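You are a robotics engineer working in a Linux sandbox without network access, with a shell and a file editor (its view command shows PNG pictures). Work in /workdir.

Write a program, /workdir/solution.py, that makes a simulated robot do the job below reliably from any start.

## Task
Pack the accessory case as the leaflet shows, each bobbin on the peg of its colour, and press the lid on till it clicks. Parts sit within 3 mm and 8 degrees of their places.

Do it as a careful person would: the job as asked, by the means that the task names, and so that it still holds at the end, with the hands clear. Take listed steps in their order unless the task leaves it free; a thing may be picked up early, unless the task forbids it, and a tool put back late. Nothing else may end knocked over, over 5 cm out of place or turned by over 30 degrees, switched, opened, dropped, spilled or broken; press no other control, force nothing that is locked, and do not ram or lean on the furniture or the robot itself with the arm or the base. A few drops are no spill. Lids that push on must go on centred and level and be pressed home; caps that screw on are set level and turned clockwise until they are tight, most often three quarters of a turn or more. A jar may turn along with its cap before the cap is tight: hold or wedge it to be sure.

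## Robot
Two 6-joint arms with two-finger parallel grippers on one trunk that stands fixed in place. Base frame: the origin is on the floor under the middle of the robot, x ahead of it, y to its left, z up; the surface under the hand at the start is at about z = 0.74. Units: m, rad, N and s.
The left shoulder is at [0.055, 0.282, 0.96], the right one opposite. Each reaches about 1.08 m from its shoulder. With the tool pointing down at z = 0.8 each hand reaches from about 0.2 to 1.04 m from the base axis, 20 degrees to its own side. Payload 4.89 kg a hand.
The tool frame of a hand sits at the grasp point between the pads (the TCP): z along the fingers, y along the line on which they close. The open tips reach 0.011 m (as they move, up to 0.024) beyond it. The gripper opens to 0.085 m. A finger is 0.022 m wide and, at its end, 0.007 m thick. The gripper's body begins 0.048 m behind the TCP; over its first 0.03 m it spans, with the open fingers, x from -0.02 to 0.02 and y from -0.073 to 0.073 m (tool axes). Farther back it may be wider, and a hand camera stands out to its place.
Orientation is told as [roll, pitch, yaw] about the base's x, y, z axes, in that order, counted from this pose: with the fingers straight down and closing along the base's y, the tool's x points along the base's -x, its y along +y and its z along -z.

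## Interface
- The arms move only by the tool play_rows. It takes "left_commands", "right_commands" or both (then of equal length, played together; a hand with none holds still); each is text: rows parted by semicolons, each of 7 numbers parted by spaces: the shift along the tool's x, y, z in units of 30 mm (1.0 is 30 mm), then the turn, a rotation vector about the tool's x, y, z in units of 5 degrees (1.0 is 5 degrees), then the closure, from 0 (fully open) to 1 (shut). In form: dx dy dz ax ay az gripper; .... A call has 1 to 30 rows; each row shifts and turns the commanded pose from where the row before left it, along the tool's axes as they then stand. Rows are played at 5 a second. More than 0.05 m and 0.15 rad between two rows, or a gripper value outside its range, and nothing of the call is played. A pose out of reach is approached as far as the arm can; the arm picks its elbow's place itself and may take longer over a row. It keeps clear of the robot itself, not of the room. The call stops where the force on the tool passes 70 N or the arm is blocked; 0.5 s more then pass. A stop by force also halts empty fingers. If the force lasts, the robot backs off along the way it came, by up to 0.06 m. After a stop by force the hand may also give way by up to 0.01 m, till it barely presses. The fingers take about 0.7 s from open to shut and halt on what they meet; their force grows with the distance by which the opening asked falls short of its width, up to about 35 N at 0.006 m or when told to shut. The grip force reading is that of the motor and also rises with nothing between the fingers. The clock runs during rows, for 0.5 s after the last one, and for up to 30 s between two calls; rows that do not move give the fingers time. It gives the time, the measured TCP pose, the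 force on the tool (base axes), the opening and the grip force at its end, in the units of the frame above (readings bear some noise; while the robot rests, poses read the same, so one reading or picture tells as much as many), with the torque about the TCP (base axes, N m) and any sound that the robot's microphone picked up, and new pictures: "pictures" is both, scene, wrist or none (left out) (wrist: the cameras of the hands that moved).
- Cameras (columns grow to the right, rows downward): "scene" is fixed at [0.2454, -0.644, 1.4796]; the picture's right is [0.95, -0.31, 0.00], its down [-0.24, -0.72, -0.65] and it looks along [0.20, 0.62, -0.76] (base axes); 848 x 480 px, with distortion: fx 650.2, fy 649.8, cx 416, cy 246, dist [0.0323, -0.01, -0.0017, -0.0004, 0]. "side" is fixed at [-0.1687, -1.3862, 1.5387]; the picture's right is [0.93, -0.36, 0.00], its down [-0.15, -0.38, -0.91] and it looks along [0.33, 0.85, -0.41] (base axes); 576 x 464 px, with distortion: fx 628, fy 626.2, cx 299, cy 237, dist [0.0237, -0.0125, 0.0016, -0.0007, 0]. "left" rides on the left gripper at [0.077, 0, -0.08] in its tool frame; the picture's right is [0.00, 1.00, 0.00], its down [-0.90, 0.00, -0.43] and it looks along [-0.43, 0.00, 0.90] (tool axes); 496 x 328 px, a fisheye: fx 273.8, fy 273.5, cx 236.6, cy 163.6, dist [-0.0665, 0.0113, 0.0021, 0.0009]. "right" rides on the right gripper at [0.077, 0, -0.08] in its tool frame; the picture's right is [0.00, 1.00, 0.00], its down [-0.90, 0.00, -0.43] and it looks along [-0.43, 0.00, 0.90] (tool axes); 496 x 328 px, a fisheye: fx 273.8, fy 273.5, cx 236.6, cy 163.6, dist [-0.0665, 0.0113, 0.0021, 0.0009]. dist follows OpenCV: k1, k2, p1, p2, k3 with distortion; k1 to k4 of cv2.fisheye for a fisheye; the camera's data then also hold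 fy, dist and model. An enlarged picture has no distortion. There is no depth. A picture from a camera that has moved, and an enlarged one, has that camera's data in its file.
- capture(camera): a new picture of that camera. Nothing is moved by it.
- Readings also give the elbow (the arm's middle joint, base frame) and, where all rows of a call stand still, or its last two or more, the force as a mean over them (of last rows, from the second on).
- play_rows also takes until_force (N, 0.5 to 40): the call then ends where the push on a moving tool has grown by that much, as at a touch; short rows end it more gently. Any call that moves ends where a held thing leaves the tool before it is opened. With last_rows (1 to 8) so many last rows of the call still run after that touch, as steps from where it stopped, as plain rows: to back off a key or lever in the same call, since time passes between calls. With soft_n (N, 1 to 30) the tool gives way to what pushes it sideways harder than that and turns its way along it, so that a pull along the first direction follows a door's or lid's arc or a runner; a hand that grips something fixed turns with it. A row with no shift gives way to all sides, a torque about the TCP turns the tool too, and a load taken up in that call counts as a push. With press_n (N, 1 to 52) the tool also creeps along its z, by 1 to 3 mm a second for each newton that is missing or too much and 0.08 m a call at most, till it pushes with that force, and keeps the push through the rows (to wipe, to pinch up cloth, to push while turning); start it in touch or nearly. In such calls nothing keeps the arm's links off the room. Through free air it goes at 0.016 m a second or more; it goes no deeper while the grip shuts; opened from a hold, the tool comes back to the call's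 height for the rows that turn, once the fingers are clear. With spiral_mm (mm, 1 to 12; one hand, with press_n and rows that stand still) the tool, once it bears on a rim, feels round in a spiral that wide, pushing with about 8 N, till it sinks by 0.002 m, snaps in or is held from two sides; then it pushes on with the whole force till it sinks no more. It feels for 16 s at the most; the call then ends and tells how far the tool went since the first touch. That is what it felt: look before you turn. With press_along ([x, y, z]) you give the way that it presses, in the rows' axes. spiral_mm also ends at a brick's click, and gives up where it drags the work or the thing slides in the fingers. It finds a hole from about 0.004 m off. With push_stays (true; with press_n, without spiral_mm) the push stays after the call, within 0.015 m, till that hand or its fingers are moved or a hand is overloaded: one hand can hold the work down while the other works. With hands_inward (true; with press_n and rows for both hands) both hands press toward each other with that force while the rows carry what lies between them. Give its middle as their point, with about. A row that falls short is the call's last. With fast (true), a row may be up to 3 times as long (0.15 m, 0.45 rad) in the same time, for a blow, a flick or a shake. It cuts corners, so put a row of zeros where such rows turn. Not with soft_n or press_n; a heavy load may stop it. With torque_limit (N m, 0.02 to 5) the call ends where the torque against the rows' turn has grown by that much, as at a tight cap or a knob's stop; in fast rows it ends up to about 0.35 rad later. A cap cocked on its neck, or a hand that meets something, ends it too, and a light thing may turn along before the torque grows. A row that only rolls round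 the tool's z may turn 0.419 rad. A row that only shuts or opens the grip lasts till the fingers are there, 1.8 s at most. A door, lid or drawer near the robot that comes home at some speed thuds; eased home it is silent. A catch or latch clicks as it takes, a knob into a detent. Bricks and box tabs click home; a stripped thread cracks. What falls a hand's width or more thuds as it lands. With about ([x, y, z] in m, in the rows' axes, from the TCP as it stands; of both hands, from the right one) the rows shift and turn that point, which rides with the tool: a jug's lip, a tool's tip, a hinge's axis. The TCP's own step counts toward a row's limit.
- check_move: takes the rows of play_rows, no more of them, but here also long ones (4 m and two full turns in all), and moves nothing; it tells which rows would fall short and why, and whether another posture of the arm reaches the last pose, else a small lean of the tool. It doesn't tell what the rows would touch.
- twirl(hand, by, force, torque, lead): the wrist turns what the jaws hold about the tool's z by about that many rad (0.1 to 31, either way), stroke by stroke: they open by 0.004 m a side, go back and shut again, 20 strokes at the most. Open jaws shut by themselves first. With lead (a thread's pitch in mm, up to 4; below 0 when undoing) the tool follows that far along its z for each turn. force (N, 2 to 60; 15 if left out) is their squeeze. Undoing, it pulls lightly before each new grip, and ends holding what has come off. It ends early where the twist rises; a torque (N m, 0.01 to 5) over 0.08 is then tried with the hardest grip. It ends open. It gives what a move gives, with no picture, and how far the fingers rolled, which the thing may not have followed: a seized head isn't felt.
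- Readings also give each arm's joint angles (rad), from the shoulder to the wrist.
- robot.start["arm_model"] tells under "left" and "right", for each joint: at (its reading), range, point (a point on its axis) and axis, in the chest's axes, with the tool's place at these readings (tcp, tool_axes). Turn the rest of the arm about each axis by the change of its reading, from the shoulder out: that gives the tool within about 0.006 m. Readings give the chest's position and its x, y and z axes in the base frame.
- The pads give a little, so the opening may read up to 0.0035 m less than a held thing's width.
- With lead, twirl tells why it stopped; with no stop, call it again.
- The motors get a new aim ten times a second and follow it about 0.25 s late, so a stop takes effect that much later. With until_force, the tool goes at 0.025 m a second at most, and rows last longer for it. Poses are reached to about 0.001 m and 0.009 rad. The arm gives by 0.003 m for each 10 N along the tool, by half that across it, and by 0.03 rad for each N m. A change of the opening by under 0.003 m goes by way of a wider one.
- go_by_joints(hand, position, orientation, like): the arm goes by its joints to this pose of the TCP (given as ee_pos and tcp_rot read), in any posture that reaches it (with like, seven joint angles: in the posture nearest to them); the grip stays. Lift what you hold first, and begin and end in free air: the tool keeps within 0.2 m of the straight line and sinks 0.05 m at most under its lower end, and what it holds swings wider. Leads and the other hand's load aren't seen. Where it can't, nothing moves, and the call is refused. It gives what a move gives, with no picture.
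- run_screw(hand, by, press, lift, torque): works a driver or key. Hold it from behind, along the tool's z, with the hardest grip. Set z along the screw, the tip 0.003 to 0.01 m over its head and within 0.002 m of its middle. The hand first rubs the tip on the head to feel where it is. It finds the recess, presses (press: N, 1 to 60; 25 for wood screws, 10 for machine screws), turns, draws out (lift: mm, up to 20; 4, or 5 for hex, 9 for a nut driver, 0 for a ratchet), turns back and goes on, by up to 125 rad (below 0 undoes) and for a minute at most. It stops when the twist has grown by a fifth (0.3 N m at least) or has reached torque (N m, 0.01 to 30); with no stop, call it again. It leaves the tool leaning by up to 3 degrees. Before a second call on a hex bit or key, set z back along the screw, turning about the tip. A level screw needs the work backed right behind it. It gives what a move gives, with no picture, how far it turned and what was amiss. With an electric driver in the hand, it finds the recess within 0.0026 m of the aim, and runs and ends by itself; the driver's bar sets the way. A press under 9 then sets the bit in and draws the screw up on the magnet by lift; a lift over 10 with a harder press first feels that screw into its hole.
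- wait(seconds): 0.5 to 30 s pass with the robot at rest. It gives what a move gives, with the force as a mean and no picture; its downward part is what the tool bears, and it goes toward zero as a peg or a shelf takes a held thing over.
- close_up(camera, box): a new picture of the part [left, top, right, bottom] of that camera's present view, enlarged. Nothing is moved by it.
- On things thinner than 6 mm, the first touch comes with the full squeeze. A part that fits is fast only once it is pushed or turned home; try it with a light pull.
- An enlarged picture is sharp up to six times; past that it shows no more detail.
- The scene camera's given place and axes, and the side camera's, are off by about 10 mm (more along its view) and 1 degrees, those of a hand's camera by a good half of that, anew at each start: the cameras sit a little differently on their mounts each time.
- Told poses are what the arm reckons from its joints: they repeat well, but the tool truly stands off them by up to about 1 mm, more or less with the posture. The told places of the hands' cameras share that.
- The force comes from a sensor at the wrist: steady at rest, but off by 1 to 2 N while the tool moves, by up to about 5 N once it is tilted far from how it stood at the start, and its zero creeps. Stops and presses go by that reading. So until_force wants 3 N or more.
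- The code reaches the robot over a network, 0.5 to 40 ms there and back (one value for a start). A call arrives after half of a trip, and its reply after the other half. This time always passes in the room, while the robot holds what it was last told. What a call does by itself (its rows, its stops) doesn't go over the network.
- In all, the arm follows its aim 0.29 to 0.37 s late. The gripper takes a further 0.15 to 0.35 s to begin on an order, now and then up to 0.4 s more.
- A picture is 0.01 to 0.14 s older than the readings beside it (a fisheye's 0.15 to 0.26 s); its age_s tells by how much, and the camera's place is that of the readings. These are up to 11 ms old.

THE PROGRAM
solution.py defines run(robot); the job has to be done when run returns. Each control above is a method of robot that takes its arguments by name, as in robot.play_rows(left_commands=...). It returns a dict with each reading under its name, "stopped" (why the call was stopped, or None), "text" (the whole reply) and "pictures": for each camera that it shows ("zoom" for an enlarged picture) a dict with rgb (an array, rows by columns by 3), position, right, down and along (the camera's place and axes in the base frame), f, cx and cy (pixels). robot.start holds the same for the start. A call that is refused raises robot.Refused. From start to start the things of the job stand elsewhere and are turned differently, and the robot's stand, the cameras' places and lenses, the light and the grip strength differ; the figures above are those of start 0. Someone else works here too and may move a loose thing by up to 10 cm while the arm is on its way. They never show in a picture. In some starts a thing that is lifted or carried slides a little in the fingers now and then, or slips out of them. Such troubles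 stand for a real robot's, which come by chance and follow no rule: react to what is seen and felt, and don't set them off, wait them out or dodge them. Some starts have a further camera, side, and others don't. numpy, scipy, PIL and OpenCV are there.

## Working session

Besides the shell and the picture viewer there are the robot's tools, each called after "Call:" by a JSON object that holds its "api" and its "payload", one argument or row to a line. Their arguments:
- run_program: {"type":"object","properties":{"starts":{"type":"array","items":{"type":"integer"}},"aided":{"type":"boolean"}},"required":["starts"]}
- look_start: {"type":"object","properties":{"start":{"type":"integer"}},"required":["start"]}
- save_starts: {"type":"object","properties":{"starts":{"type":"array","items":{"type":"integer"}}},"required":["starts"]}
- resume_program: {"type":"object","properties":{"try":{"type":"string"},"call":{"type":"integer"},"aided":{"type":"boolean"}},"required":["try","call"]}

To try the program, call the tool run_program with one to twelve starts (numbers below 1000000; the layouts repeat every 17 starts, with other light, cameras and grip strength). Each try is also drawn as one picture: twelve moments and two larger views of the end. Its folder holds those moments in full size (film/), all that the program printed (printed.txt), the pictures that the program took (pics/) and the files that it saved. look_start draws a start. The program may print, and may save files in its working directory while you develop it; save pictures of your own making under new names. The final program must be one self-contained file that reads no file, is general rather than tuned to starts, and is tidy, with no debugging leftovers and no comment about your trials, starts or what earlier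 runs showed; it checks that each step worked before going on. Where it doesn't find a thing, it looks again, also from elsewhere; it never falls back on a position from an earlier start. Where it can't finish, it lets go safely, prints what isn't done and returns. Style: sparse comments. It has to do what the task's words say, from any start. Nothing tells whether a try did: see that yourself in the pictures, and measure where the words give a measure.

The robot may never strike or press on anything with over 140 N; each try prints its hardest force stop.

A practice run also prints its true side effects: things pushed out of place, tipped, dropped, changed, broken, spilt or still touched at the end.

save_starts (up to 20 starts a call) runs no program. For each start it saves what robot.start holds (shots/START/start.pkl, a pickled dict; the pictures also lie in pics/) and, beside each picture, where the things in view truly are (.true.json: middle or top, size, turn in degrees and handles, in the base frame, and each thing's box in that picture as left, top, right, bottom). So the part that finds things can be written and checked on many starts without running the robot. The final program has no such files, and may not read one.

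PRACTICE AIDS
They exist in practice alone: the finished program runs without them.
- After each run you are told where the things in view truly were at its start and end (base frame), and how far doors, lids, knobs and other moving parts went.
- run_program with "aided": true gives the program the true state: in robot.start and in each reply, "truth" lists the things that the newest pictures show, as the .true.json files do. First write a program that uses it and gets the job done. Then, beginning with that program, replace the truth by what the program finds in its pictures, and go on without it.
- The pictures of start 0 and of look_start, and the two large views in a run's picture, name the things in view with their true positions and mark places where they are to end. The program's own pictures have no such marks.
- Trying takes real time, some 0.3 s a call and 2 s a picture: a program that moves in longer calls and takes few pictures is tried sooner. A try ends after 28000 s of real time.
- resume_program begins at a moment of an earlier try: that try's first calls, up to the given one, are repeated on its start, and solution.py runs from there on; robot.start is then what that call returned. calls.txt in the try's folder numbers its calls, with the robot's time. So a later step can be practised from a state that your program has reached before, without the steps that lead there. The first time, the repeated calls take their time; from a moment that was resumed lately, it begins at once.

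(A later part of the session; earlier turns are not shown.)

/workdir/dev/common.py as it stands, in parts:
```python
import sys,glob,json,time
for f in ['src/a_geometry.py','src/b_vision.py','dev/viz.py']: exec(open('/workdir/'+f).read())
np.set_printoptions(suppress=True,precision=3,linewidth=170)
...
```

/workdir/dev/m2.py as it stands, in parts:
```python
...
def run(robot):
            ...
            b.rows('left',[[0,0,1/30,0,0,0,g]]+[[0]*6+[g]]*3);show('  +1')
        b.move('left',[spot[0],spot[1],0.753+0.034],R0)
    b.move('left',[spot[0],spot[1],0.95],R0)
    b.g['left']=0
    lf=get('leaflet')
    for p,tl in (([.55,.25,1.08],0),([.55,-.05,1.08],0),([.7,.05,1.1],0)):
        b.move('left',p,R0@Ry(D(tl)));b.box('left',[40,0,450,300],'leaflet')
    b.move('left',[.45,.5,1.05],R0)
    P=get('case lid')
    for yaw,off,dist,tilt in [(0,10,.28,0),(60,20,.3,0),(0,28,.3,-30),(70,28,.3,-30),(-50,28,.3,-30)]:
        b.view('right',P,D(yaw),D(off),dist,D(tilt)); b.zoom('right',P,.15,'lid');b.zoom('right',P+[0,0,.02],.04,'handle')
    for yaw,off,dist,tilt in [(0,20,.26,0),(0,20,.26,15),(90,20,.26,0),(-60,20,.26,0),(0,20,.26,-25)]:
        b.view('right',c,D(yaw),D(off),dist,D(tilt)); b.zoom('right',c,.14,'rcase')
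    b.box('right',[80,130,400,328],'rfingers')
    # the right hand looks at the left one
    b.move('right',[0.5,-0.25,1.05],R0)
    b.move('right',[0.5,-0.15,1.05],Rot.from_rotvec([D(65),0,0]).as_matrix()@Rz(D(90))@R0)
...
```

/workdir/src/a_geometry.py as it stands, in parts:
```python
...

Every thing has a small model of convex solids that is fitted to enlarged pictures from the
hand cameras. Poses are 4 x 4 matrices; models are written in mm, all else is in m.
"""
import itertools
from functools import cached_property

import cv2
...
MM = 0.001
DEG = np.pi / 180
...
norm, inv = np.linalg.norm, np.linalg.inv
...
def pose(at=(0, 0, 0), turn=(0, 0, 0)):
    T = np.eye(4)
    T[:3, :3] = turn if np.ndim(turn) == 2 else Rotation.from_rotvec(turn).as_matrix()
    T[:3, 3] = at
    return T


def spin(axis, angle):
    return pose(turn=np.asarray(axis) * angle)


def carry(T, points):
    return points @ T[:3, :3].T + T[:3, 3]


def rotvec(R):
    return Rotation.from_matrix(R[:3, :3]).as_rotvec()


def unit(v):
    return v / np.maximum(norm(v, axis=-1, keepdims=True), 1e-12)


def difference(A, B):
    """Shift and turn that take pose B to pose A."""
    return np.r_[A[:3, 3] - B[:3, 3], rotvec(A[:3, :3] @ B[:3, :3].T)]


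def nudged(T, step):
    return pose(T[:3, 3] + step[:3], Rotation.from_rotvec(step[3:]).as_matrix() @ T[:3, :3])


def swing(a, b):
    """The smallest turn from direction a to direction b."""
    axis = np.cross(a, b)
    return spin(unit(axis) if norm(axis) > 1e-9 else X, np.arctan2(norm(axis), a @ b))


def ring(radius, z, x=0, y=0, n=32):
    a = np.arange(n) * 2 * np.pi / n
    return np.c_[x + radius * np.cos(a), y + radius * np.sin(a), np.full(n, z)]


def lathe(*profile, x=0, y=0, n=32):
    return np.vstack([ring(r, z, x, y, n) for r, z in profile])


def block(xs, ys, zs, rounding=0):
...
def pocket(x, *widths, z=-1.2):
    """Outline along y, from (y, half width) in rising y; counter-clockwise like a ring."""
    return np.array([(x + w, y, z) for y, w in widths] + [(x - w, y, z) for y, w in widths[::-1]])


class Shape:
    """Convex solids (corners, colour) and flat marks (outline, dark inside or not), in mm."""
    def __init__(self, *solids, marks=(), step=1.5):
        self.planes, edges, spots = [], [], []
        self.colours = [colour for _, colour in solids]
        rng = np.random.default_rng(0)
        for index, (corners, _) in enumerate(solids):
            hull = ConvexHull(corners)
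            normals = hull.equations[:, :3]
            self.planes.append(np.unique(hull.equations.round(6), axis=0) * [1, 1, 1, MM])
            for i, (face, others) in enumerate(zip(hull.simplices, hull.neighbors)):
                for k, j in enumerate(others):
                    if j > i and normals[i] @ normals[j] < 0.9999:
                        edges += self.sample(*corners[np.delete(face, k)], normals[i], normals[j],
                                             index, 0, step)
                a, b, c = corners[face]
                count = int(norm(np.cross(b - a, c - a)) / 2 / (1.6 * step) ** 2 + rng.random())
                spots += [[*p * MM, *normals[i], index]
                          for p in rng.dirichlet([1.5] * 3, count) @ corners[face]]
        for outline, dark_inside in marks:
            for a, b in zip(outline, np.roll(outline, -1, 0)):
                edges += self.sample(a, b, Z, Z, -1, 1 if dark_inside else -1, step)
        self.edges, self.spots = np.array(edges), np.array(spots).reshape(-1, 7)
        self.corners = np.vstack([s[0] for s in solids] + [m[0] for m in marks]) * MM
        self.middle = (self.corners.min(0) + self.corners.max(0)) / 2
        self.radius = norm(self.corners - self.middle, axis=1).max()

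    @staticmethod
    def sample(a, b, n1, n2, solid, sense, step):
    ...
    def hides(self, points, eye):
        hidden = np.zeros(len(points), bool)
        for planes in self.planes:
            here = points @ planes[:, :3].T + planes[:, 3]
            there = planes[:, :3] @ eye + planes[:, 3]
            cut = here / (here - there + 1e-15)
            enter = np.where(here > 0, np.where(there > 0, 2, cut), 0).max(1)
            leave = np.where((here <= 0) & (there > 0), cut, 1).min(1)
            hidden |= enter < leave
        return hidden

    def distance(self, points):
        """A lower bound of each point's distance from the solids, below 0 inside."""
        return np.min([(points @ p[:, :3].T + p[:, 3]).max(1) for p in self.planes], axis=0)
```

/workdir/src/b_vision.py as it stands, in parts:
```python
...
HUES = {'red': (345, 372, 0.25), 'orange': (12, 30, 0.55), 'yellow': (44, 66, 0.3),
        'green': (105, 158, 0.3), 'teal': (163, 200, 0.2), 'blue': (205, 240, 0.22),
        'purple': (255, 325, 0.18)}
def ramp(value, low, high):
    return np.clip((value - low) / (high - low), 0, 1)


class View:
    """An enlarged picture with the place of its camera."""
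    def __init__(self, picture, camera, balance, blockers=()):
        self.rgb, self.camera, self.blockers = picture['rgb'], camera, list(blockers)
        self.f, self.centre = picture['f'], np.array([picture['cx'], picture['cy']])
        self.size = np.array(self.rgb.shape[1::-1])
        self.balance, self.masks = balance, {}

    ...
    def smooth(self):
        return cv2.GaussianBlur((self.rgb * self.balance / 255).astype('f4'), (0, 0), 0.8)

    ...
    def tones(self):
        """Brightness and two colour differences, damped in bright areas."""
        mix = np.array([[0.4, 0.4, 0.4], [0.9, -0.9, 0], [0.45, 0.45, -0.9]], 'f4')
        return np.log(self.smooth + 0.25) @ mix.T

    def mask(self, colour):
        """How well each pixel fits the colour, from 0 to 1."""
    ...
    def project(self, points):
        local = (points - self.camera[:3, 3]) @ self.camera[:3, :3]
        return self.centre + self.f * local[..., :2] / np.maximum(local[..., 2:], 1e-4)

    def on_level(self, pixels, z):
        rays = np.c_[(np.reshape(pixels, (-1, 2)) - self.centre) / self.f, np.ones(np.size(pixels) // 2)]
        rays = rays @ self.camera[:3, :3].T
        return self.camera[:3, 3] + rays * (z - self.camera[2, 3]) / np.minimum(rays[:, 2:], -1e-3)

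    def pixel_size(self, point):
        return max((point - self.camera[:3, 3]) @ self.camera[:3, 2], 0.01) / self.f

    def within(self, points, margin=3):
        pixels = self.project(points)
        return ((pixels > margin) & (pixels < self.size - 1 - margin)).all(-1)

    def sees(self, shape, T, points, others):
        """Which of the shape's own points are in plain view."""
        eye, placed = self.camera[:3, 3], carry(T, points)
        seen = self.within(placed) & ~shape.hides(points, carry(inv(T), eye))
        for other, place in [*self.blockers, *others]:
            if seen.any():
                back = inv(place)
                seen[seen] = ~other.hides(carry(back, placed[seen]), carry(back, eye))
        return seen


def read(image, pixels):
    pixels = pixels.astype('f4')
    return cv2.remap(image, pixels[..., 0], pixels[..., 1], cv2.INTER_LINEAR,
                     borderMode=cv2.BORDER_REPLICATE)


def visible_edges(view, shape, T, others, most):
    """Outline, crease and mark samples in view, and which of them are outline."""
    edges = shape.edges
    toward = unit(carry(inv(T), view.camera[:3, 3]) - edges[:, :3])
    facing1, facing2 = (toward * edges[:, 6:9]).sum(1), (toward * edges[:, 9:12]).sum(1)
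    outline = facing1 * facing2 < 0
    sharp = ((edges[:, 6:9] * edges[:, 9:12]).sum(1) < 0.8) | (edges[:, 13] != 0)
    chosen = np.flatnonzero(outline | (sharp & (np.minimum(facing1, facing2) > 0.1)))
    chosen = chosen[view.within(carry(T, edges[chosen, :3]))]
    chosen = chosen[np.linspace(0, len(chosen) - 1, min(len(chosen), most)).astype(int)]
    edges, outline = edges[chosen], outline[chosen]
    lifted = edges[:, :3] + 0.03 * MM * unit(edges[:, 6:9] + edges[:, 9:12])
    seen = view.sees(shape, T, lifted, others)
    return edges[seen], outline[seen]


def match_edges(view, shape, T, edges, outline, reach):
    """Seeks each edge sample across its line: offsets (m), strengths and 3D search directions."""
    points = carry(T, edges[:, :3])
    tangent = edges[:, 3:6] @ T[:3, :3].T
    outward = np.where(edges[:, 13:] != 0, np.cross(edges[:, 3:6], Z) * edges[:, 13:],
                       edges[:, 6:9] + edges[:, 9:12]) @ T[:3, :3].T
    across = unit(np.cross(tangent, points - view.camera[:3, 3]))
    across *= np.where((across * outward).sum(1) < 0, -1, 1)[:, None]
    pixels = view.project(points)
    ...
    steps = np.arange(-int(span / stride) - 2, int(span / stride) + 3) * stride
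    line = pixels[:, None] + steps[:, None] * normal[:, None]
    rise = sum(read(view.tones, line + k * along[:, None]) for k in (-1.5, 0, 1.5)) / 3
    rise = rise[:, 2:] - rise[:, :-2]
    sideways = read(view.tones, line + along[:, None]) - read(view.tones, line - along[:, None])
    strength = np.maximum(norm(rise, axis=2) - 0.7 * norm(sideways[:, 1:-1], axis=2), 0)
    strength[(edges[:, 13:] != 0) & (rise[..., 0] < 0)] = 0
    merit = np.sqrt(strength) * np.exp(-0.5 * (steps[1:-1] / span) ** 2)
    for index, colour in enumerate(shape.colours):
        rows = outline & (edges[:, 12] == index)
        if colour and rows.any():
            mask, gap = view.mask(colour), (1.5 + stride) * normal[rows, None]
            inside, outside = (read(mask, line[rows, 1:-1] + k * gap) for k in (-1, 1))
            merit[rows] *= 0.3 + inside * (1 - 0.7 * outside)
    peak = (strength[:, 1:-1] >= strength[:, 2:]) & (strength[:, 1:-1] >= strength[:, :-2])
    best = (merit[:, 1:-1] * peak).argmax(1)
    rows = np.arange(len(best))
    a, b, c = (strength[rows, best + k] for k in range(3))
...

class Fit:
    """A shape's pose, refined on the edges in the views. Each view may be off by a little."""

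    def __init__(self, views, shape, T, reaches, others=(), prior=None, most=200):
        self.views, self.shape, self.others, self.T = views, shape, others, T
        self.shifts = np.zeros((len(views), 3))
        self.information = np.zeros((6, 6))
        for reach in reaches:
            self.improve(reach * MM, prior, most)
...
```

```bash
cd /workdir && python3 - <<'E'
s=open('src/a_geometry.py').read()
s=s.replace("from functools import cached_property\n","from functools import cache, cached_property\n")
s=s.replace("import itertools\n","import itertools\nfrom collections import namedtuple\n")
s=s.replace('''Every thing has a small model of convex solids that is fitted to enlarged pictures from the
hand cameras. Poses are 4 x 4 matrices; models are written in mm, all else is in m.
''','''Every thing has a small model of convex solids that is fitted to enlarged pictures from the
hand cameras. Poses are 4 x 4 matrices in the frame of the case, whose z = 0 is the top of its
insert. Models are written in mm, all else is in m.
''')
s=s.replace('''def ring(radius''','''def angle(a, b):
    return np.arccos(np.clip(a @ b, -1, 1))


def raised(T, height):
    return pose(Z * height) @ T


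def ring(radius''')
s=s.replace("def spin(axis, angle):\n    return pose(turn=np.asarray(axis) * angle)","def spin(axis, by):\n    return pose(turn=axis * by)")
s=s.replace('''    return spin(unit(axis) if norm(axis) > 1e-9 else X, np.arctan2(norm(axis), a @ b))''','''    square = np.cross(a, X if abs(a[0]) < 0.9 else Y)
    return spin(unit(axis if norm(axis) > 1e-9 else square), np.arctan2(norm(axis), a @ b))''')
s=s.replace('''        self.planes, edges, spots = [], [], []
''','''        self.solids, self.planes, edges, spots = solids, [], [], []
''')
s=s.replace('''        self.radius = norm(self.corners - self.middle, axis=1).max()
''','''        self.radius = norm(self.corners - self.middle, axis=1).max()
        self.skin = np.vstack([self.edges[:, :3], self.spots[:, :3]])
''')
s=s.replace('''        hidden = np.zeros(len(points), bool)
        for planes in self.planes:
            here = points @ planes[:, :3].T + planes[:, 3]
''','''        hidden = np.zeros(len(points), bool)
        near = norm(np.cross(unit(points - eye), self.middle - eye), axis=1) < self.radius
        for planes in self.planes if near.any() else ():
            here = points[near] @ planes[:, :3].T + planes[:, 3]
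''').replace("            hidden |= enter < leave","            hidden[near] |= enter < leave")
open('src/a_geometry.py','w').write(s)

s=open('src/b_vision.py').read()
s=s.replace('''        rays = np.c_[(np.reshape(pixels, (-1, 2)) - self.centre) / self.f, np.ones(np.size(pixels) // 2)]
        rays = rays @ self.camera[:3, :3].T
        return self.camera[:3, 3] + rays * (z - self.camera[2, 3]) / np.minimum(rays[:, 2:], -1e-3)
''','''        rays = np.insert((pixels - self.centre) / self.f, 2, 1, axis=-1) @ self.camera[:3, :3].T
        return self.eye + rays * (z - self.eye[2]) / np.minimum(rays[..., 2:], -1e-3)
''')
s=s.replace("        self.balance, self.masks = balance, {}","        self.eye, self.balance, self.masks = camera[:3, 3], balance, {}")
s=s.replace("(points - self.camera[:3, 3])","(points - self.eye)").replace("(point - self.camera[:3, 3])","(point - self.eye)").replace("view.camera[:3, 3]","view.eye")
old=s[s.index("    def sees(self"):s.index("def read(image")]
s=s.replace(old,'''    def shows(self, points, others=()):
        seen = self.within(points)
        for other, place in [*self.blockers, *others]:
            if seen.any():
                back = inv(place)
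                seen[seen] = ~other.hides(carry(back, points[seen]), carry(back, self.eye))
        return seen

    def sees(self, shape, T, points, others):
        """Which of the shape's own points are in plain view."""
        return self.shows(carry(T, points), others) & ~shape.hides(points, carry(inv(T), self.eye))

    def patch(self, point, half):
        """The picture turned to face a point, where a pixel is then 1 mm wide."""
        ray, size = point - self.eye, 2 * half + 1
        camera = pose(self.eye, (swing(self.camera[:3, 2], unit(ray)) @ self.camera)[:3, :3])
        steps = ((np.arange(3 * size) - 1) / 3 - half) * MM
        grid = np.dstack([*np.meshgrid(steps, steps), np.full((3 * size, 3 * size), norm(ray))])
        rgb = cv2.resize(read(self.rgb, self.project(carry(camera, grid))), (size, size),
                         interpolation=cv2.INTER_AREA)
        return View(dict(rgb=rgb, f=norm(ray) / MM, cx=half, cy=half), camera, self.balance)


''')
s=s.replace('''def match_edges(''','''def visible_spots(view, shape, T, others, most):
    toward = unit(carry(inv(T), view.eye) - shape.spots[:, :3])
    spots = shape.spots[(toward * shape.spots[:, 3:6]).sum(1) > 0.3]
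    spots = spots[::max(1, len(spots) // most)]
    return spots[view.sees(shape, T, spots[:, :3] + 0.03 * MM * spots[:, 3:6], others)]


def match_edges(''')
old=s[s.index("            toward = unit(carry(inv(T), view.eye) - shape.spots[:, :3])\n            spots"):s.index("            for index, colour in enumerate(shape.colours):\n                pixels")]
s=s.replace(old,"            spots = visible_spots(view, shape, T, self.others, 200)\n")
s=s.replace('''class Fit:''','''def belief(T, shift, turn):
    """A prior for Fit: a pose, and how far it may be off along and about each axis."""
    return T, np.diag(np.r_[np.broadcast_to(shift, 3), np.broadcast_to(turn, 3)] ** -2.0)


class Fit:''')
open('src/b_vision.py','w').write(s)
E
cat > src/c_things.py <<'E'
# ---------------------------------------------------------------- the things of the job

TABLE, BOARD = -28, -15
RING_X, RING_YS = -6, (12, 48, 84)
POST_X, POST_YS = -130, (-20, 40, 100)
POCKETS = [ring(22.7, -1.2, 44, 72, n=24),
           pocket(44, (-94.7, 3), (-71.2, 10.6), (-21.4, 10.6)),
           pocket(-6, (-87.7, 8.6), (-28.4, 8.6)),
           pocket(-48, (-9.7, 10.6), (57.6, 10.6)),
           pocket(-48, (-100.7, 4.7), (-74, 6.7), (-23.4, 6.7))]
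CASE = Shape(marks=[*((outline, True) for outline in POCKETS),
                    *((ring(r, 0, RING_X, y), r > 10) for y in RING_YS for r in (9, 13.95))],
             step=2.5)
INSERT = Shape((block((-71.8, 71.8), (-106.8, 106.8), (-6, 0)), None), step=20)
PEGS = Shape(*((lathe((2.75, 0), (2.75, 9), x=RING_X, y=y, n=8), None) for y in RING_YS),
             (lathe((2.75, 0), (2.75, 12), x=44, y=16, n=8), None),
             (lathe((7.2, 0), (6.2, 10), (4.5, 12.8), x=-48, y=84, n=12), None), step=20)
BENCH = Shape((block((-195, 105), (-310, 310), (TABLE, BOARD)), None),
              (block((-75, 75), (-110, 110), (BOARD, -6)), None),
              *((lathe((7, BOARD), (7, -7), x=POST_X, y=y, n=12), None) for y in POST_YS),
              *((block((46, 74), (y - 5, y + 5), (BOARD, -11)), None) for y in (232, 268)), step=50)
FITTINGS = Shape(*((lathe((2.5, -7), (2.5, 0), x=POST_X, y=y, n=8), None) for y in POST_YS),
                 *((block((x - 2.5, x + 2.5), (y - 5, y + 5), (BOARD, -7)), None)
                   for x in (48.8, 71.2) for y in (232, 268)), step=20)
PAGE = np.array([(0, 210, 0), (0, -210, 0), (145, -210, 265), (145, 210, 265)], float)
LEAFLET = Shape((np.vstack([PAGE, PAGE[:2] + 190 * X]), None), step=8)
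STAND = Shape((block((-100, 205), (-550, 550), (700, 805)), None), step=200)

HERE = np.eye(4)
PAD_PLACES = list(itertools.product((0, -6, 6), (3, 4.5, 6, 9)))


def fingertip(width):
    """How far the tips reach beyond the TCP, in mm."""
    return np.sqrt(57.15 ** 2 - (width / 2 - 5.7) ** 2) - 32.85


@cache
def pads(width, step=1.5):
    tip, arc = fingertip(width), np.linspace(0, 90, 4) * DEG
    profile = [*zip(7 + 4 * np.cos(arc), tip - 4 + 4 * np.sin(arc)), (11, tip - 37.5)]
    pad = np.array([(s * x, width / 2 + y, z) for x, z in profile for y in (0, 6.5) for s in (1, -1)])
    return Shape((pad, 'black'), (pad * [1, -1, 1], 'black'), step=step)


@cache
def fingers(width):
    y, tip = width / 2, fingertip(width)
    back = np.vstack([block((-7, 7), (y + 6, y + 10), (tip - 42, tip - 5)),
                      block((-7, 7), (y + 6, y + 14), (tip - 42, tip - 9))])
    return Shape(*pads(width).solids, (back, None), (back * [1, -1, 1], None), step=6)


@cache
def palm(width):
    y, tip = width / 2, fingertip(width)
    link = np.vstack([block((-18, 18), (y + 1, y + 29), (tip - 50, tip - 42)),
                      block((-20, 20), (y / 2, 73), (-95, -50))])
    return Shape((link, None), (link * [1, -1, 1], None),
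                 (block((-20, 20), (-45, 45), (-95, -48)), None),
                 (lathe((38, -150), (38, -85), n=10), None),
                 (block((-56, -32), (-17, 17), (-120, -78)), None), step=22)


CAMERA_BOX = Shape((block((55, 97), (-19, 19), (-120, -78)), None), step=14)


class Part:
    """A loose thing: its model, its seat in the case and the ways it can be held and can lie.

    holds are (point, closing axis, width in mm); rests are its own axes that can point up;
    entry is the height over the seat at which it first meets the case.
    """

    def __init__(self, name, shape, colour, seat, entry, holds, rests, flip=None, is_round=True,
                 body=None):
        self.name, self.shape, self.colour, self.seat = name, shape, colour, seat
        self.entry, self.holds, self.is_round = entry * MM, holds, is_round
        self.body = body or shape
        self.flips = [HERE] if flip is None else [HERE, spin(flip, np.pi)]
        self.rests = [F[:3, :3] @ up for up in rests for F in self.flips]
        self.at, self.is_sharp = None, False

    def twins(self, T):
        """Poses that look the same as T."""
        if not self.is_round:
            return np.array([T @ F for F in self.flips])
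        count = 24
        if abs(T[2, 2]) < 0.999:
            T = T @ spin(Z, np.arctan2(T[2, 1], T[2, 0]))
            count = 24 if abs(T[2, 2]) > 0.8 else 2
        return np.array([T @ F @ spin(Z, 2 * np.pi * k / count)
                         for F in self.flips for k in range(count)])

    def nearest(self, goal, T):
        """The twin of the goal that is the least turn away from T."""
        options = [goal @ F for F in self.flips]
        if self.is_round:
            options = [pose(G[:3, 3], (swing(T[:3, 2], G[:3, 2]) @ T)[:3, :3]) for G in options]
        return min(options, key=lambda G: norm(difference(G, T)[3:]))

    def apart(self, A, B):
        """Shift and turn between two poses, whichever twins they are."""
        step = difference(self.nearest(A, B), B)
        return norm(step[:3]), norm(step[3:])

    def righting(self, T):
        """The turn that brings T to the nearest way of lying."""
        up = T[2, :3]
        rests = [np.r_[norm(r[:2]) * unit(up[:2] + 1e-9), r[2]] for r in self.rests]
        rest = max(rests if self.is_round else self.rests, key=lambda r: r @ up)
        return rotvec(swing(T[:3, :3] @ rest, Z))

    @cached_property
    def grasps(self):
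        """Tool poses in the part's frame, their widths (mm) and how poor each hold is."""
        found = []
        for (point, closing, width), side, turn, (across, depth) in itertools.product(
                self.holds, (1, -1), np.arange(24) * 15 * DEG, PAD_PLACES):
            z = spin(closing, turn)[:3, :3] @ np.roll(closing, 1)
            R = np.c_[np.cross(side * closing, z), side * closing, z]
            tool = pose((np.array(point) - R @ (across, 0, fingertip(width) - depth)) * MM, R)
            points = carry(tool, np.vstack([fingers(width + 3).skin, palm(width + 3).skin]))
            points = points[norm(points - self.body.middle, axis=1) < self.body.radius + MM]
            if self.body.distance(points).min(initial=1) > 0.6 * MM:
                found.append((tool, width, 1.5 / depth + 0.03 * abs(across) + 0.005 * width))
        return tuple(map(np.array, zip(*found)))

    @cached_property
    def templates(self):
        """For each way it may face a camera: the turn, and pixels with their cues and weights."""
        shape, found = self.shape, []
        blank = View(dict(rgb=np.zeros((201, 201, 3)), f=300, cx=100, cy=100), HERE, 1)
        count = int(2 * np.pi * shape.radius / (4.5 * MM))
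        for polar in (np.arange(9) + 0.5) * 20 * DEG:
            around = 1 if self.is_round else round(16 * np.sin(polar))
            for k in range(around):
                toward = (spin(Z, 2 * np.pi * k / around) @ spin(Y, polar))[:3, 2]
                if (self.flips[-1][:3, :3] @ toward - toward) @ (0.01, 0.1, 1) > 1e-6:
                    continue
                T = pose(0.3 * Z) @ swing(toward, -Z)
                edges, _ = visible_edges(blank, shape, T, (), 80)
                spots = visible_spots(blank, shape, T, (), 40)
                cues = np.array([8 + CUES.index(shape.colours[int(i)]) for i in spots[:, 6]])
                spots, cues = spots[cues > 8], cues[cues > 8]
                share = np.bincount(cues)[cues] ** -0.5
                weights = np.r_[np.full(len(edges), 0.6 / len(edges)), 0.4 * share / max(share.sum(), 1)]
                for turn in np.arange(count) * 2 * np.pi / count:
                    U = spin(Z, turn) @ T
                    pixels = blank.project(carry(U, np.vstack([edges[:, :3], spots[:, :3]]))) - 100
                    along = edges[:, 3:6] @ U[:2, :3].T
                    bins = np.round(np.arctan2(along[:, 1], along[:, 0]) * 8 / np.pi).astype(int) % 8
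                    found.append((U[:3, :3], np.r_[bins, cues], *pixels.round().astype(int).T, weights))
        return found


CUES = [None, 'white', 'black', *HUES]


def at_mm(*place, turn=(0, 0, 0)):
    return pose(np.array(place) * MM, turn)


def bobbin(colour, y):
    shape = Shape((lathe((10.25, -5.8), (10.25, -4.75)), colour),
                  (lathe((9.65, -4.75), (9.65, 4.75)), colour),
                  (lathe((10.25, 4.75), (10.25, 5.8)), colour),
                  (lathe((3.58, 5.8), (3.58, 5.82), n=16), None),
                  (lathe((3.58, -5.8), (3.58, -5.82), n=16), None))
    return Part(f'{colour} bobbin', shape, colour, at_mm(RING_X, y, 5.85), 9,
                [((0, 0, 0.5), Y, 20)], [Z, X], flip=X)


def packing_list(ring_ys):
    """The parts in the leaflet's order; ring_ys tells where the ring of each colour is."""
    dropper = Shape((lathe((10.03, -35.5), (10.03, -27.7)), 'yellow'),
                    (lathe((10.03, -27.7), (10.03, 0.4)), 'white'),
                    (lathe((10.03, 0.4), (10.03, 9.5), (6, 14.5)), 'yellow'),
                    (lathe((6, 14.5), (6, 20.3), (2, 35.5)), 'red'))
    stopper = Shape((lathe((15.2, -8.5), (16, -7.7), (16, -5.3), (15.2, -4.5)), 'white'),
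                    (lathe((6.93, -4.5), (6.93, 7.7), (6.25, 8.5)), 'white'),
                    (lathe((3.05, 8.5), (3.05, 8.52), n=16), 'black'),
                    (lathe((3.05, -8.5), (3.05, -8.52), n=16), 'black'))
    tape = Shape((lathe((20.5, -8.5), (22, -7), (22, 7), (20.5, 8.5), n=40), 'purple'),
                 (lathe((17.05, 8.5), (17.05, 8.6)), 'white'), step=2)
    tube = Shape((lathe((7.2, -29), (8, -28.2), (8, 28.2), (7.2, 29)), 'green'))
    brush = Shape((block((-38, 11.8), (-6, 6), (-7.45, 7.45), 2.5), 'orange'),
                  (block((11.8, 20.7), (-4.4, 4.4), (-5, 5)), None),
                  (block((20.7, 38), (-3.6, 3.6), (-5, 5)), 'black'))
    slide = Shape((block((-33.1, 33.1), (-10.05, 10.05), (-8.3, -0.85)), 'white'),
                  (block((-5.8, 5.8), (-9.3, 9.3), (-0.85, 8.3)), None),
                  (block((-22, 22), (-3.85, 3.85), (-0.85, -0.83)), None),
                  (block((-22, 22), (-3.85, 3.85), (-8.32, -8.3)), None))
    thimble = Shape((lathe((9.4, -9.75), (9.4, -7.85)), 'orange'),
                    (lathe((8.6, -7.85), (7.4, 7.05), (5, 9.75)), 'orange'))
    quarter = 90 * DEG
    return [
        Part('oil dropper', dropper, 'yellow', at_mm(44, -57.8, 4, turn=X * quarter), 6,
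             [((0, 0, -12), Y, 20), ((0, 0, -3), Y, 20)], [Z, X]),
        Part('spool stopper', stopper, 'white', at_mm(44, 16, 8.5), 12,
             [((0, 0, 3), Y, 14), ((0, 0, -6.5), Y, 32)], [Z, -Z, unit(np.array([0.82, 0, -0.57]))]),
        Part('tape measure', tape, 'purple', at_mm(44, 72, 2.5), 6,
             [((0, 0, 3), Y, 44), ((0, 0, -3), Y, 44)], [Z, X, -Z]),
        *(bobbin(colour, ring_ys[colour]) for colour in ('yellow', 'blue', 'red')),
        Part('needle tube', tube, 'green', at_mm(-6, -58, 2, turn=X * quarter), 6,
             [((0, 0, 0), Y, 16), ((2.4, 0, 0), Y, 16)], [X, Z], flip=X),
        Part('cleaning brush', brush, 'orange', at_mm(-48, -62, 1.5, turn=-Z * quarter), 6,
             [((-8, 0, 3.5), Y, 12), ((-8, 0, -3.5), Y, 12), ((-8, 0, 0), Z, 15), ((0, 0, 0), X, 76)],
             [Z, Y], flip=X, is_round=False),
        Part('buttonhole slide', slide, 'white', at_mm(-48, 24, 2.3, turn=Z * quarter), 6,
             [((0, 0, 4.5), Y, 19), ((0, 0, -4.5), X, 66), ((0, 0, 0), Z, 17)],
             [Z, Y, -Z], flip=Z, is_round=False),
        Part('copper thimble', thimble, 'orange', at_mm(-48, 84, 9.75), 13,
             [((0, 0, 0), Y, 17)], [Z, unit(np.array([1, 0, -0.12])), -Z])]


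def case_lid():
    handle = (block((-27.9, 27.9), (-6.9, 6.9), (-7, 7), 2.9), 'teal')
    body = Shape(handle, (block((-110, 110), (-75, 75), (-42, -7)), None), step=4)
    return Part('case lid', Shape(handle), 'teal', at_mm(0, 0, 36, turn=Z * 90 * DEG), 6,
                [((0, 0, 0.5), Y, 14)], [Z], flip=Z, is_round=False, body=body)


E
cat > src/d_room.py <<'E'
# ---------------------------------------------------------------- what stands where

class Room:
    """Height maps, 1 mm a cell: of the bare ground, and of all that a hand must keep off."""

    CORNER, CELLS = np.array([-0.75, -0.85]), (1400, 1750)

    def __init__(self):
        self.ground = np.full(self.CELLS, TABLE * MM, 'f4')
        self.draw(self.ground, BENCH, HERE)
        self.draw(self.ground, INSERT, HERE)
        for outline in POCKETS:
            cells = np.stack(self.cells(outline * MM)[::-1], 1).astype('i4')
            cv2.fillPoly(self.ground, [cells], -6 * MM)
            cv2.polylines(self.ground, [cells], True, -6 * MM, 2)
        self.fixed = self.ground.copy()
        for shape in (INSERT, PEGS, FITTINGS):
            self.draw(self.fixed, shape, HERE)
        self.leaflet, self.things, self.widened = [], [], {}
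        self.heights = np.full_like(self.fixed, (TABLE + PAGE[:, 2].max()) * MM)

    def cells(self, points):
        index = np.rint((points[..., :2] - self.CORNER) / MM).astype(int)
        return tuple(np.clip(index[..., k], 0, self.CELLS[k] - 1) for k in (0, 1))

    def draw(self, heights, shape, T, grown=0.0):
        for (corners, _), planes in zip(shape.solids, shape.planes):
            (i0, i1), (j0, j1) = ((max(k.min() - 8, 0), k.max() + 8)
                                  for k in self.cells(carry(T, corners * MM)))
            window = heights[i0:i1, j0:j1]
            x, y = self.CORNER[:, None, None] + (np.indices(window.shape).T + (i0, j0)).T * MM
            top, bottom = np.full(window.shape, 9.0), np.full(window.shape, -9.0)
            for a, b, c, d in planes @ inv(T):
                z = (grown - a * x - b * y - d) / (c if abs(c) > 1e-6 else 1e-6)
                if c > -1e-6:
                    top = np.minimum(top, z)
                else:
                    bottom = np.maximum(bottom, z)
            np.maximum(window, np.where(bottom <= top, top, -9), out=window)

    def refresh(self, without=None):
        self.heights, self.widened = self.fixed.copy(), {}
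        for thing in self.things:
            if thing is not without and thing.at is not None:
                self.draw(self.heights, thing.body, thing.at, 0 if thing.is_sharp else 3 * MM)

    def room_under(self, points, margin):
        """The least height of the points over all that is within margin (mm) of them."""
        if margin not in self.widened:
            self.widened[margin] = cv2.dilate(self.heights, np.ones((2 * margin + 1,) * 2, 'u1'))
        return (points[..., 2] - self.widened[margin][self.cells(points)]).min(-1)

    def gap(self, part, T):
        """How far the part would float over the ground."""
        points = carry(T, part.body.skin)
        return np.partition(points[:, 2] - self.ground[self.cells(points)], 3)[3]

    def blockers(self, without=None):
        return self.leaflet + [(thing.shape, thing.at) for thing in self.things
                               if thing is not without and thing.at is not None]

    def free_spots(self):
        """Open places on the board, the roomiest first."""
        free = np.abs(self.heights - BOARD * MM) < 0.1 * MM
        space = cv2.distanceTransform(free.astype('u1'), cv2.DIST_L2, 3)
        for _ in range(3):
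            i, j = np.unravel_index(space.argmax(), space.shape)
            if space[i, j] > 25:
                yield self.CORNER + np.array([i, j]) * MM
            cv2.circle(space, (int(j), int(i)), 90, 0, -1)


def spread(tools, points):
    return points @ tools[:, :3, :3].transpose(0, 2, 1) + tools[:, None, :3, 3]


# ---------------------------------------------------------------- finding things

def find_case(view, level):
    """The case's rough pose in a wide view, from the pattern of its pockets."""
    cell, half = 3 * MM, 110
    middle = view.on_level(view.centre - (0, 0.2 * view.f), level)
    x, y = (np.indices((2 * half + 1,) * 2) - half) * cell
    picture = read(view.smooth.min(2), view.project(middle + np.dstack([x, y, 0 * x])))
    best = (0.0, None)
    for turn in np.arange(120) * 3 * DEG:
        pattern = np.full((91, 91), 0.6, 'f4')
        for outline, shade in [(BENCH.solids[1][0], 0.2), (INSERT.solids[0][0], 1),
                               *((outline, 0.2) for outline in POCKETS)]:
            corners = (carry(spin(Z, turn), outline * MM)[:, 1::-1] / cell + 45) * 16
            cv2.fillConvexPoly(pattern, cv2.convexHull(corners.astype('i4')), shade, shift=4)
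        scores = cv2.matchTemplate(picture, cv2.blur(pattern, (2, 2), anchor=(0, 0)), cv2.TM_CCOEFF_NORMED)
        _, score, _, (j, i) = cv2.minMaxLoc(scores)
        if score > best[0]:
            best = score, pose(middle + (i + 45 - half, j + 45 - half, 0) * np.full(3, cell), Z * turn)
    return best[1]


def white_balance(view, case):
    """Gains that make the board round the case, and the insert, grey."""
    border = np.vstack([block(np.arange(-60, 61, 10), (-118, -105, 105, 118), (-5,)),
                        block((-85, -68, 20, 68, 85), np.arange(-100, 101, 10), (-5,))])
    samples = read(view.rgb, view.project(carry(case, border * MM))[None])[0] + 1.0
    samples = samples[samples.max(1) <= max(245, np.median(samples.max(1)))]
    return 1 / np.median(samples / samples.mean(1, keepdims=True), axis=0)


def ring_colours(views):
    colours = ('yellow', 'blue', 'red')
    fits = {(colour, y): sum(read(view.mask(colour), view.project(ring(11.5, 0, RING_X, y) * MM)[None]).mean()
                             for view in views) for colour in colours for y in RING_YS}
    order = max(itertools.permutations(RING_YS), key=lambda ys: sum(map(fits.get, zip(colours, ys))))
    return dict(zip(colours, order))


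def find_leaflet(views):
    """The leaflet's pose, from the step from white paper to what is around it; None if unseen."""
    up = unit(PAGE[3] - PAGE[0])
    sides = [(y * Y, -up) for y in np.linspace(-190, 190, 14)]
    sides += [(s * 210 * Y + h * up, s * Y) for s in (1, -1) for h in np.linspace(15, 150, 7)]
    inner, outer = (np.array([p + k * 9 * out for p, out in sides]) * MM for k in (-1, 1))
    places = block(np.arange(90, 400, 7), np.arange(-400, 400, 10), (TABLE,)) * MM
    papers = [cv2.dilate(view.smooth.min(2), np.ones((3, 3), 'u1')) for view in views]
    best = (0.0, None)
    for turn in np.arange(-45, 46, 2.5) * DEG:
        score = 0
        for view, paper in zip(views, papers):
            a, b = (places[:, None] + carry(spin(Z, turn), points) for points in (inner, outer))
            step = read(paper, view.project(a)) / (read(paper, view.project(b)) + 0.01)
            score = score + (ramp(step, 1.1, 1.6) * view.within(b)).mean(1) / len(views)
        if score.max() > best[0]:
            best = score.max(), pose(places[score.argmax()], Z * turn)
    if best[0] < 0.4:
        return None
    return Fit(views, LEAFLET, best[1], (8, 5, 3), prior=belief(best[1], (0.01, 0.01, 1e-4), (1e-3, 1e-3, 0.03))).T


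def likely_places(view, part, room):
    """Points where the view shows something of the part's colour, the strongest first."""
    level = (BOARD + 5) * MM + (part.body.radius > 0.1) * 0.04
    scale = MM / view.pixel_size(view.on_level(view.size / 2, level))
    shrink = min(1.0, 0.7 / scale)
    cue = view.mask(part.colour)
    if part.colour == 'white':
        grey = cv2.resize(view.tones[..., 0], None, fx=shrink, fy=shrink, interpolation=cv2.INTER_AREA)
        around = cv2.medianBlur(((grey + 2) * 100).astype('u1'), 2 * int(25 * scale * shrink) + 1)
        around = cv2.resize(around.astype('f4') / 100 - 2, view.size)
        cue = cue * ramp(np.abs(view.tones[..., 0] - around), 0.04, 0.2)
    cue = cv2.resize(cue, None, fx=shrink, fy=shrink, interpolation=cv2.INTER_AREA)
    cue = cv2.GaussianBlur(cue, (0, 0), 0.4 * part.shape.radius / MM * scale * shrink)
    peaks = (cue == cv2.dilate(cue, np.ones((9, 9), 'u1'))) & (cue > 0.06)
    points = view.on_level((np.argwhere(peaks)[:, ::-1] + 0.5) / shrink - 0.5, level)
    strengths = cue[peaks]
    for thing in room.things:
        if thing is not part and thing.at is not None:
            strengths[thing.shape.hides(carry(inv(thing.at), points), carry(inv(thing.at), view.eye))] *= 0.3
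    if part.colour in ('white', 'teal'):
        strengths[(np.abs(points[:, :2]) < (0.085, 0.12)).all(1)] *= 0.3
    shown = view.shows(points + 0.01 * Z, room.leaflet)
    return [(strength, point) for strength, point in zip(strengths[shown], points[shown])]


def guesses(view, part, point, room, count):
    """The poses near a point whose templates suit the view best."""
    reach = int(part.shape.radius / MM) + 3
    slack = reach * 2 // 3
    patch = view.patch(point, reach + slack)
    gx, gy = (cv2.Sobel(patch.tones, -1, *order, scale=0.25) for order in ((1, 0), (0, 1)))
    way = (gx + 1j * gy) ** 2
    strength = ramp(np.sqrt(np.abs(way).sum(2)), 0.02, 0.12)
    way = np.angle(way.sum(2)) / 2
    cues = [cv2.dilate((strength * np.sin(way - k * np.pi / 8) ** 6).astype('f4'), np.ones((2, 2), 'u1'))
            for k in range(8)]
    cues += [patch.mask(colour) if colour in part.shape.colours else cues[0] for colour in CUES]
    windows = np.lib.stride_tricks.sliding_window_view(np.array(cues), (2 * slack + 1,) * 2, (1, 2))
    ranked = []
    for R, channels, columns, rows, weights in part.templates:
        scores = np.tensordot(weights.astype('f4'), windows[channels, rows + reach, columns + reach], 1)
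        ranked.append((scores.max(), patch.camera[:3, :3] @ R, np.unravel_index(scores.argmax(), scores.shape)))
    ranked.sort(key=lambda entry: -entry[0])
    ranked = [(score - 0.08 * norm(part.righting(pose(turn=R))), R, at) for score, R, at in ranked[:150]]
    chosen = []
    for _, R, (row, column) in sorted(ranked, key=lambda entry: -entry[0]):
        T = pose(point, R)
        for _ in range(3):
            T[:3, 3] = patch.on_level(np.array([column, row]) + reach, T[2, 3] - room.gap(part, T))
        if all(np.greater(part.apart(T, other), (6 * MM, 28 * DEG)).any() for other in chosen):
            chosen.append(T)
        if len(chosen) == count:
            break
    return chosen


def settle(views, part, T, room, others, reaches):
    """Fits the part, leaning on the ground and on a level rest where these are borne out."""
    fit = Fit(views, part.shape, T, reaches, others, belief(T, (0.02, 0.02, 0.006), 0.3))
    for reach in (1, 0.5):
        gap, righting = room.gap(part, fit.T), part.righting(fit.T)
        grounded, level = abs(gap) < 5 * MM, norm(righting) < 7 * DEG
        rested = nudged(fit.T, np.r_[-Z * gap * grounded, righting * level])
        lean = DEG if level else 0.3
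        prior = belief(rested, (0.02, 0.02, MM if grounded else 0.006), (lean, lean, 0.3))
        fit = Fit(views, part.shape, fit.T, (reach, reach), others, prior)
    return fit


Sighting = namedtuple('Sighting', 'merit T')


def sight(views, part, room, places=3):
    """The best sighting of the part in any of the views."""
    others = room.blockers(part) + [(INSERT, HERE)]
    leads = [(*lead, view) for view in views for lead in likely_places(view, part, room)]
    best, tried = Sighting(0.0, None), []
    for _, point, view in sorted(leads, key=lambda lead: -lead[0]):
        if len(tried) >= places or best.merit > 0.75:
            break
        if any(norm(point - other) < part.shape.radius for other in tried):
            continue
        tried.append(point)
        view = min((v for v in views if v.shows(point[None] + 0.01 * Z)[0]), default=view,
                   key=lambda v: np.abs(v.project(point) - v.size / 2).max())
        for T in guesses(view, part, point, room, 5):
            fit = settle([view], part, T, room, others, (3, 2, 2, 1.5, 1))
            best = max(best, Sighting(merit(fit, part, room), fit.T), key=lambda s: s.merit)
    return best


def merit(fit, part, room):
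    """The fit's score, less for a pose that floats, leans or is mostly hidden."""
    shown = max(view.shows(carry(fit.T, part.shape.skin[::9]), room.blockers(part)).mean()
                for view in fit.views)
    floating = ramp(abs(room.gap(part, fit.T)), 6 * MM, 30 * MM)
    return (fit.score * ramp(shown, 0.2, 0.7) * (1 - 0.7 * floating)
            - 0.08 * norm(part.righting(fit.T)))


E
```

```text
(no output)
```

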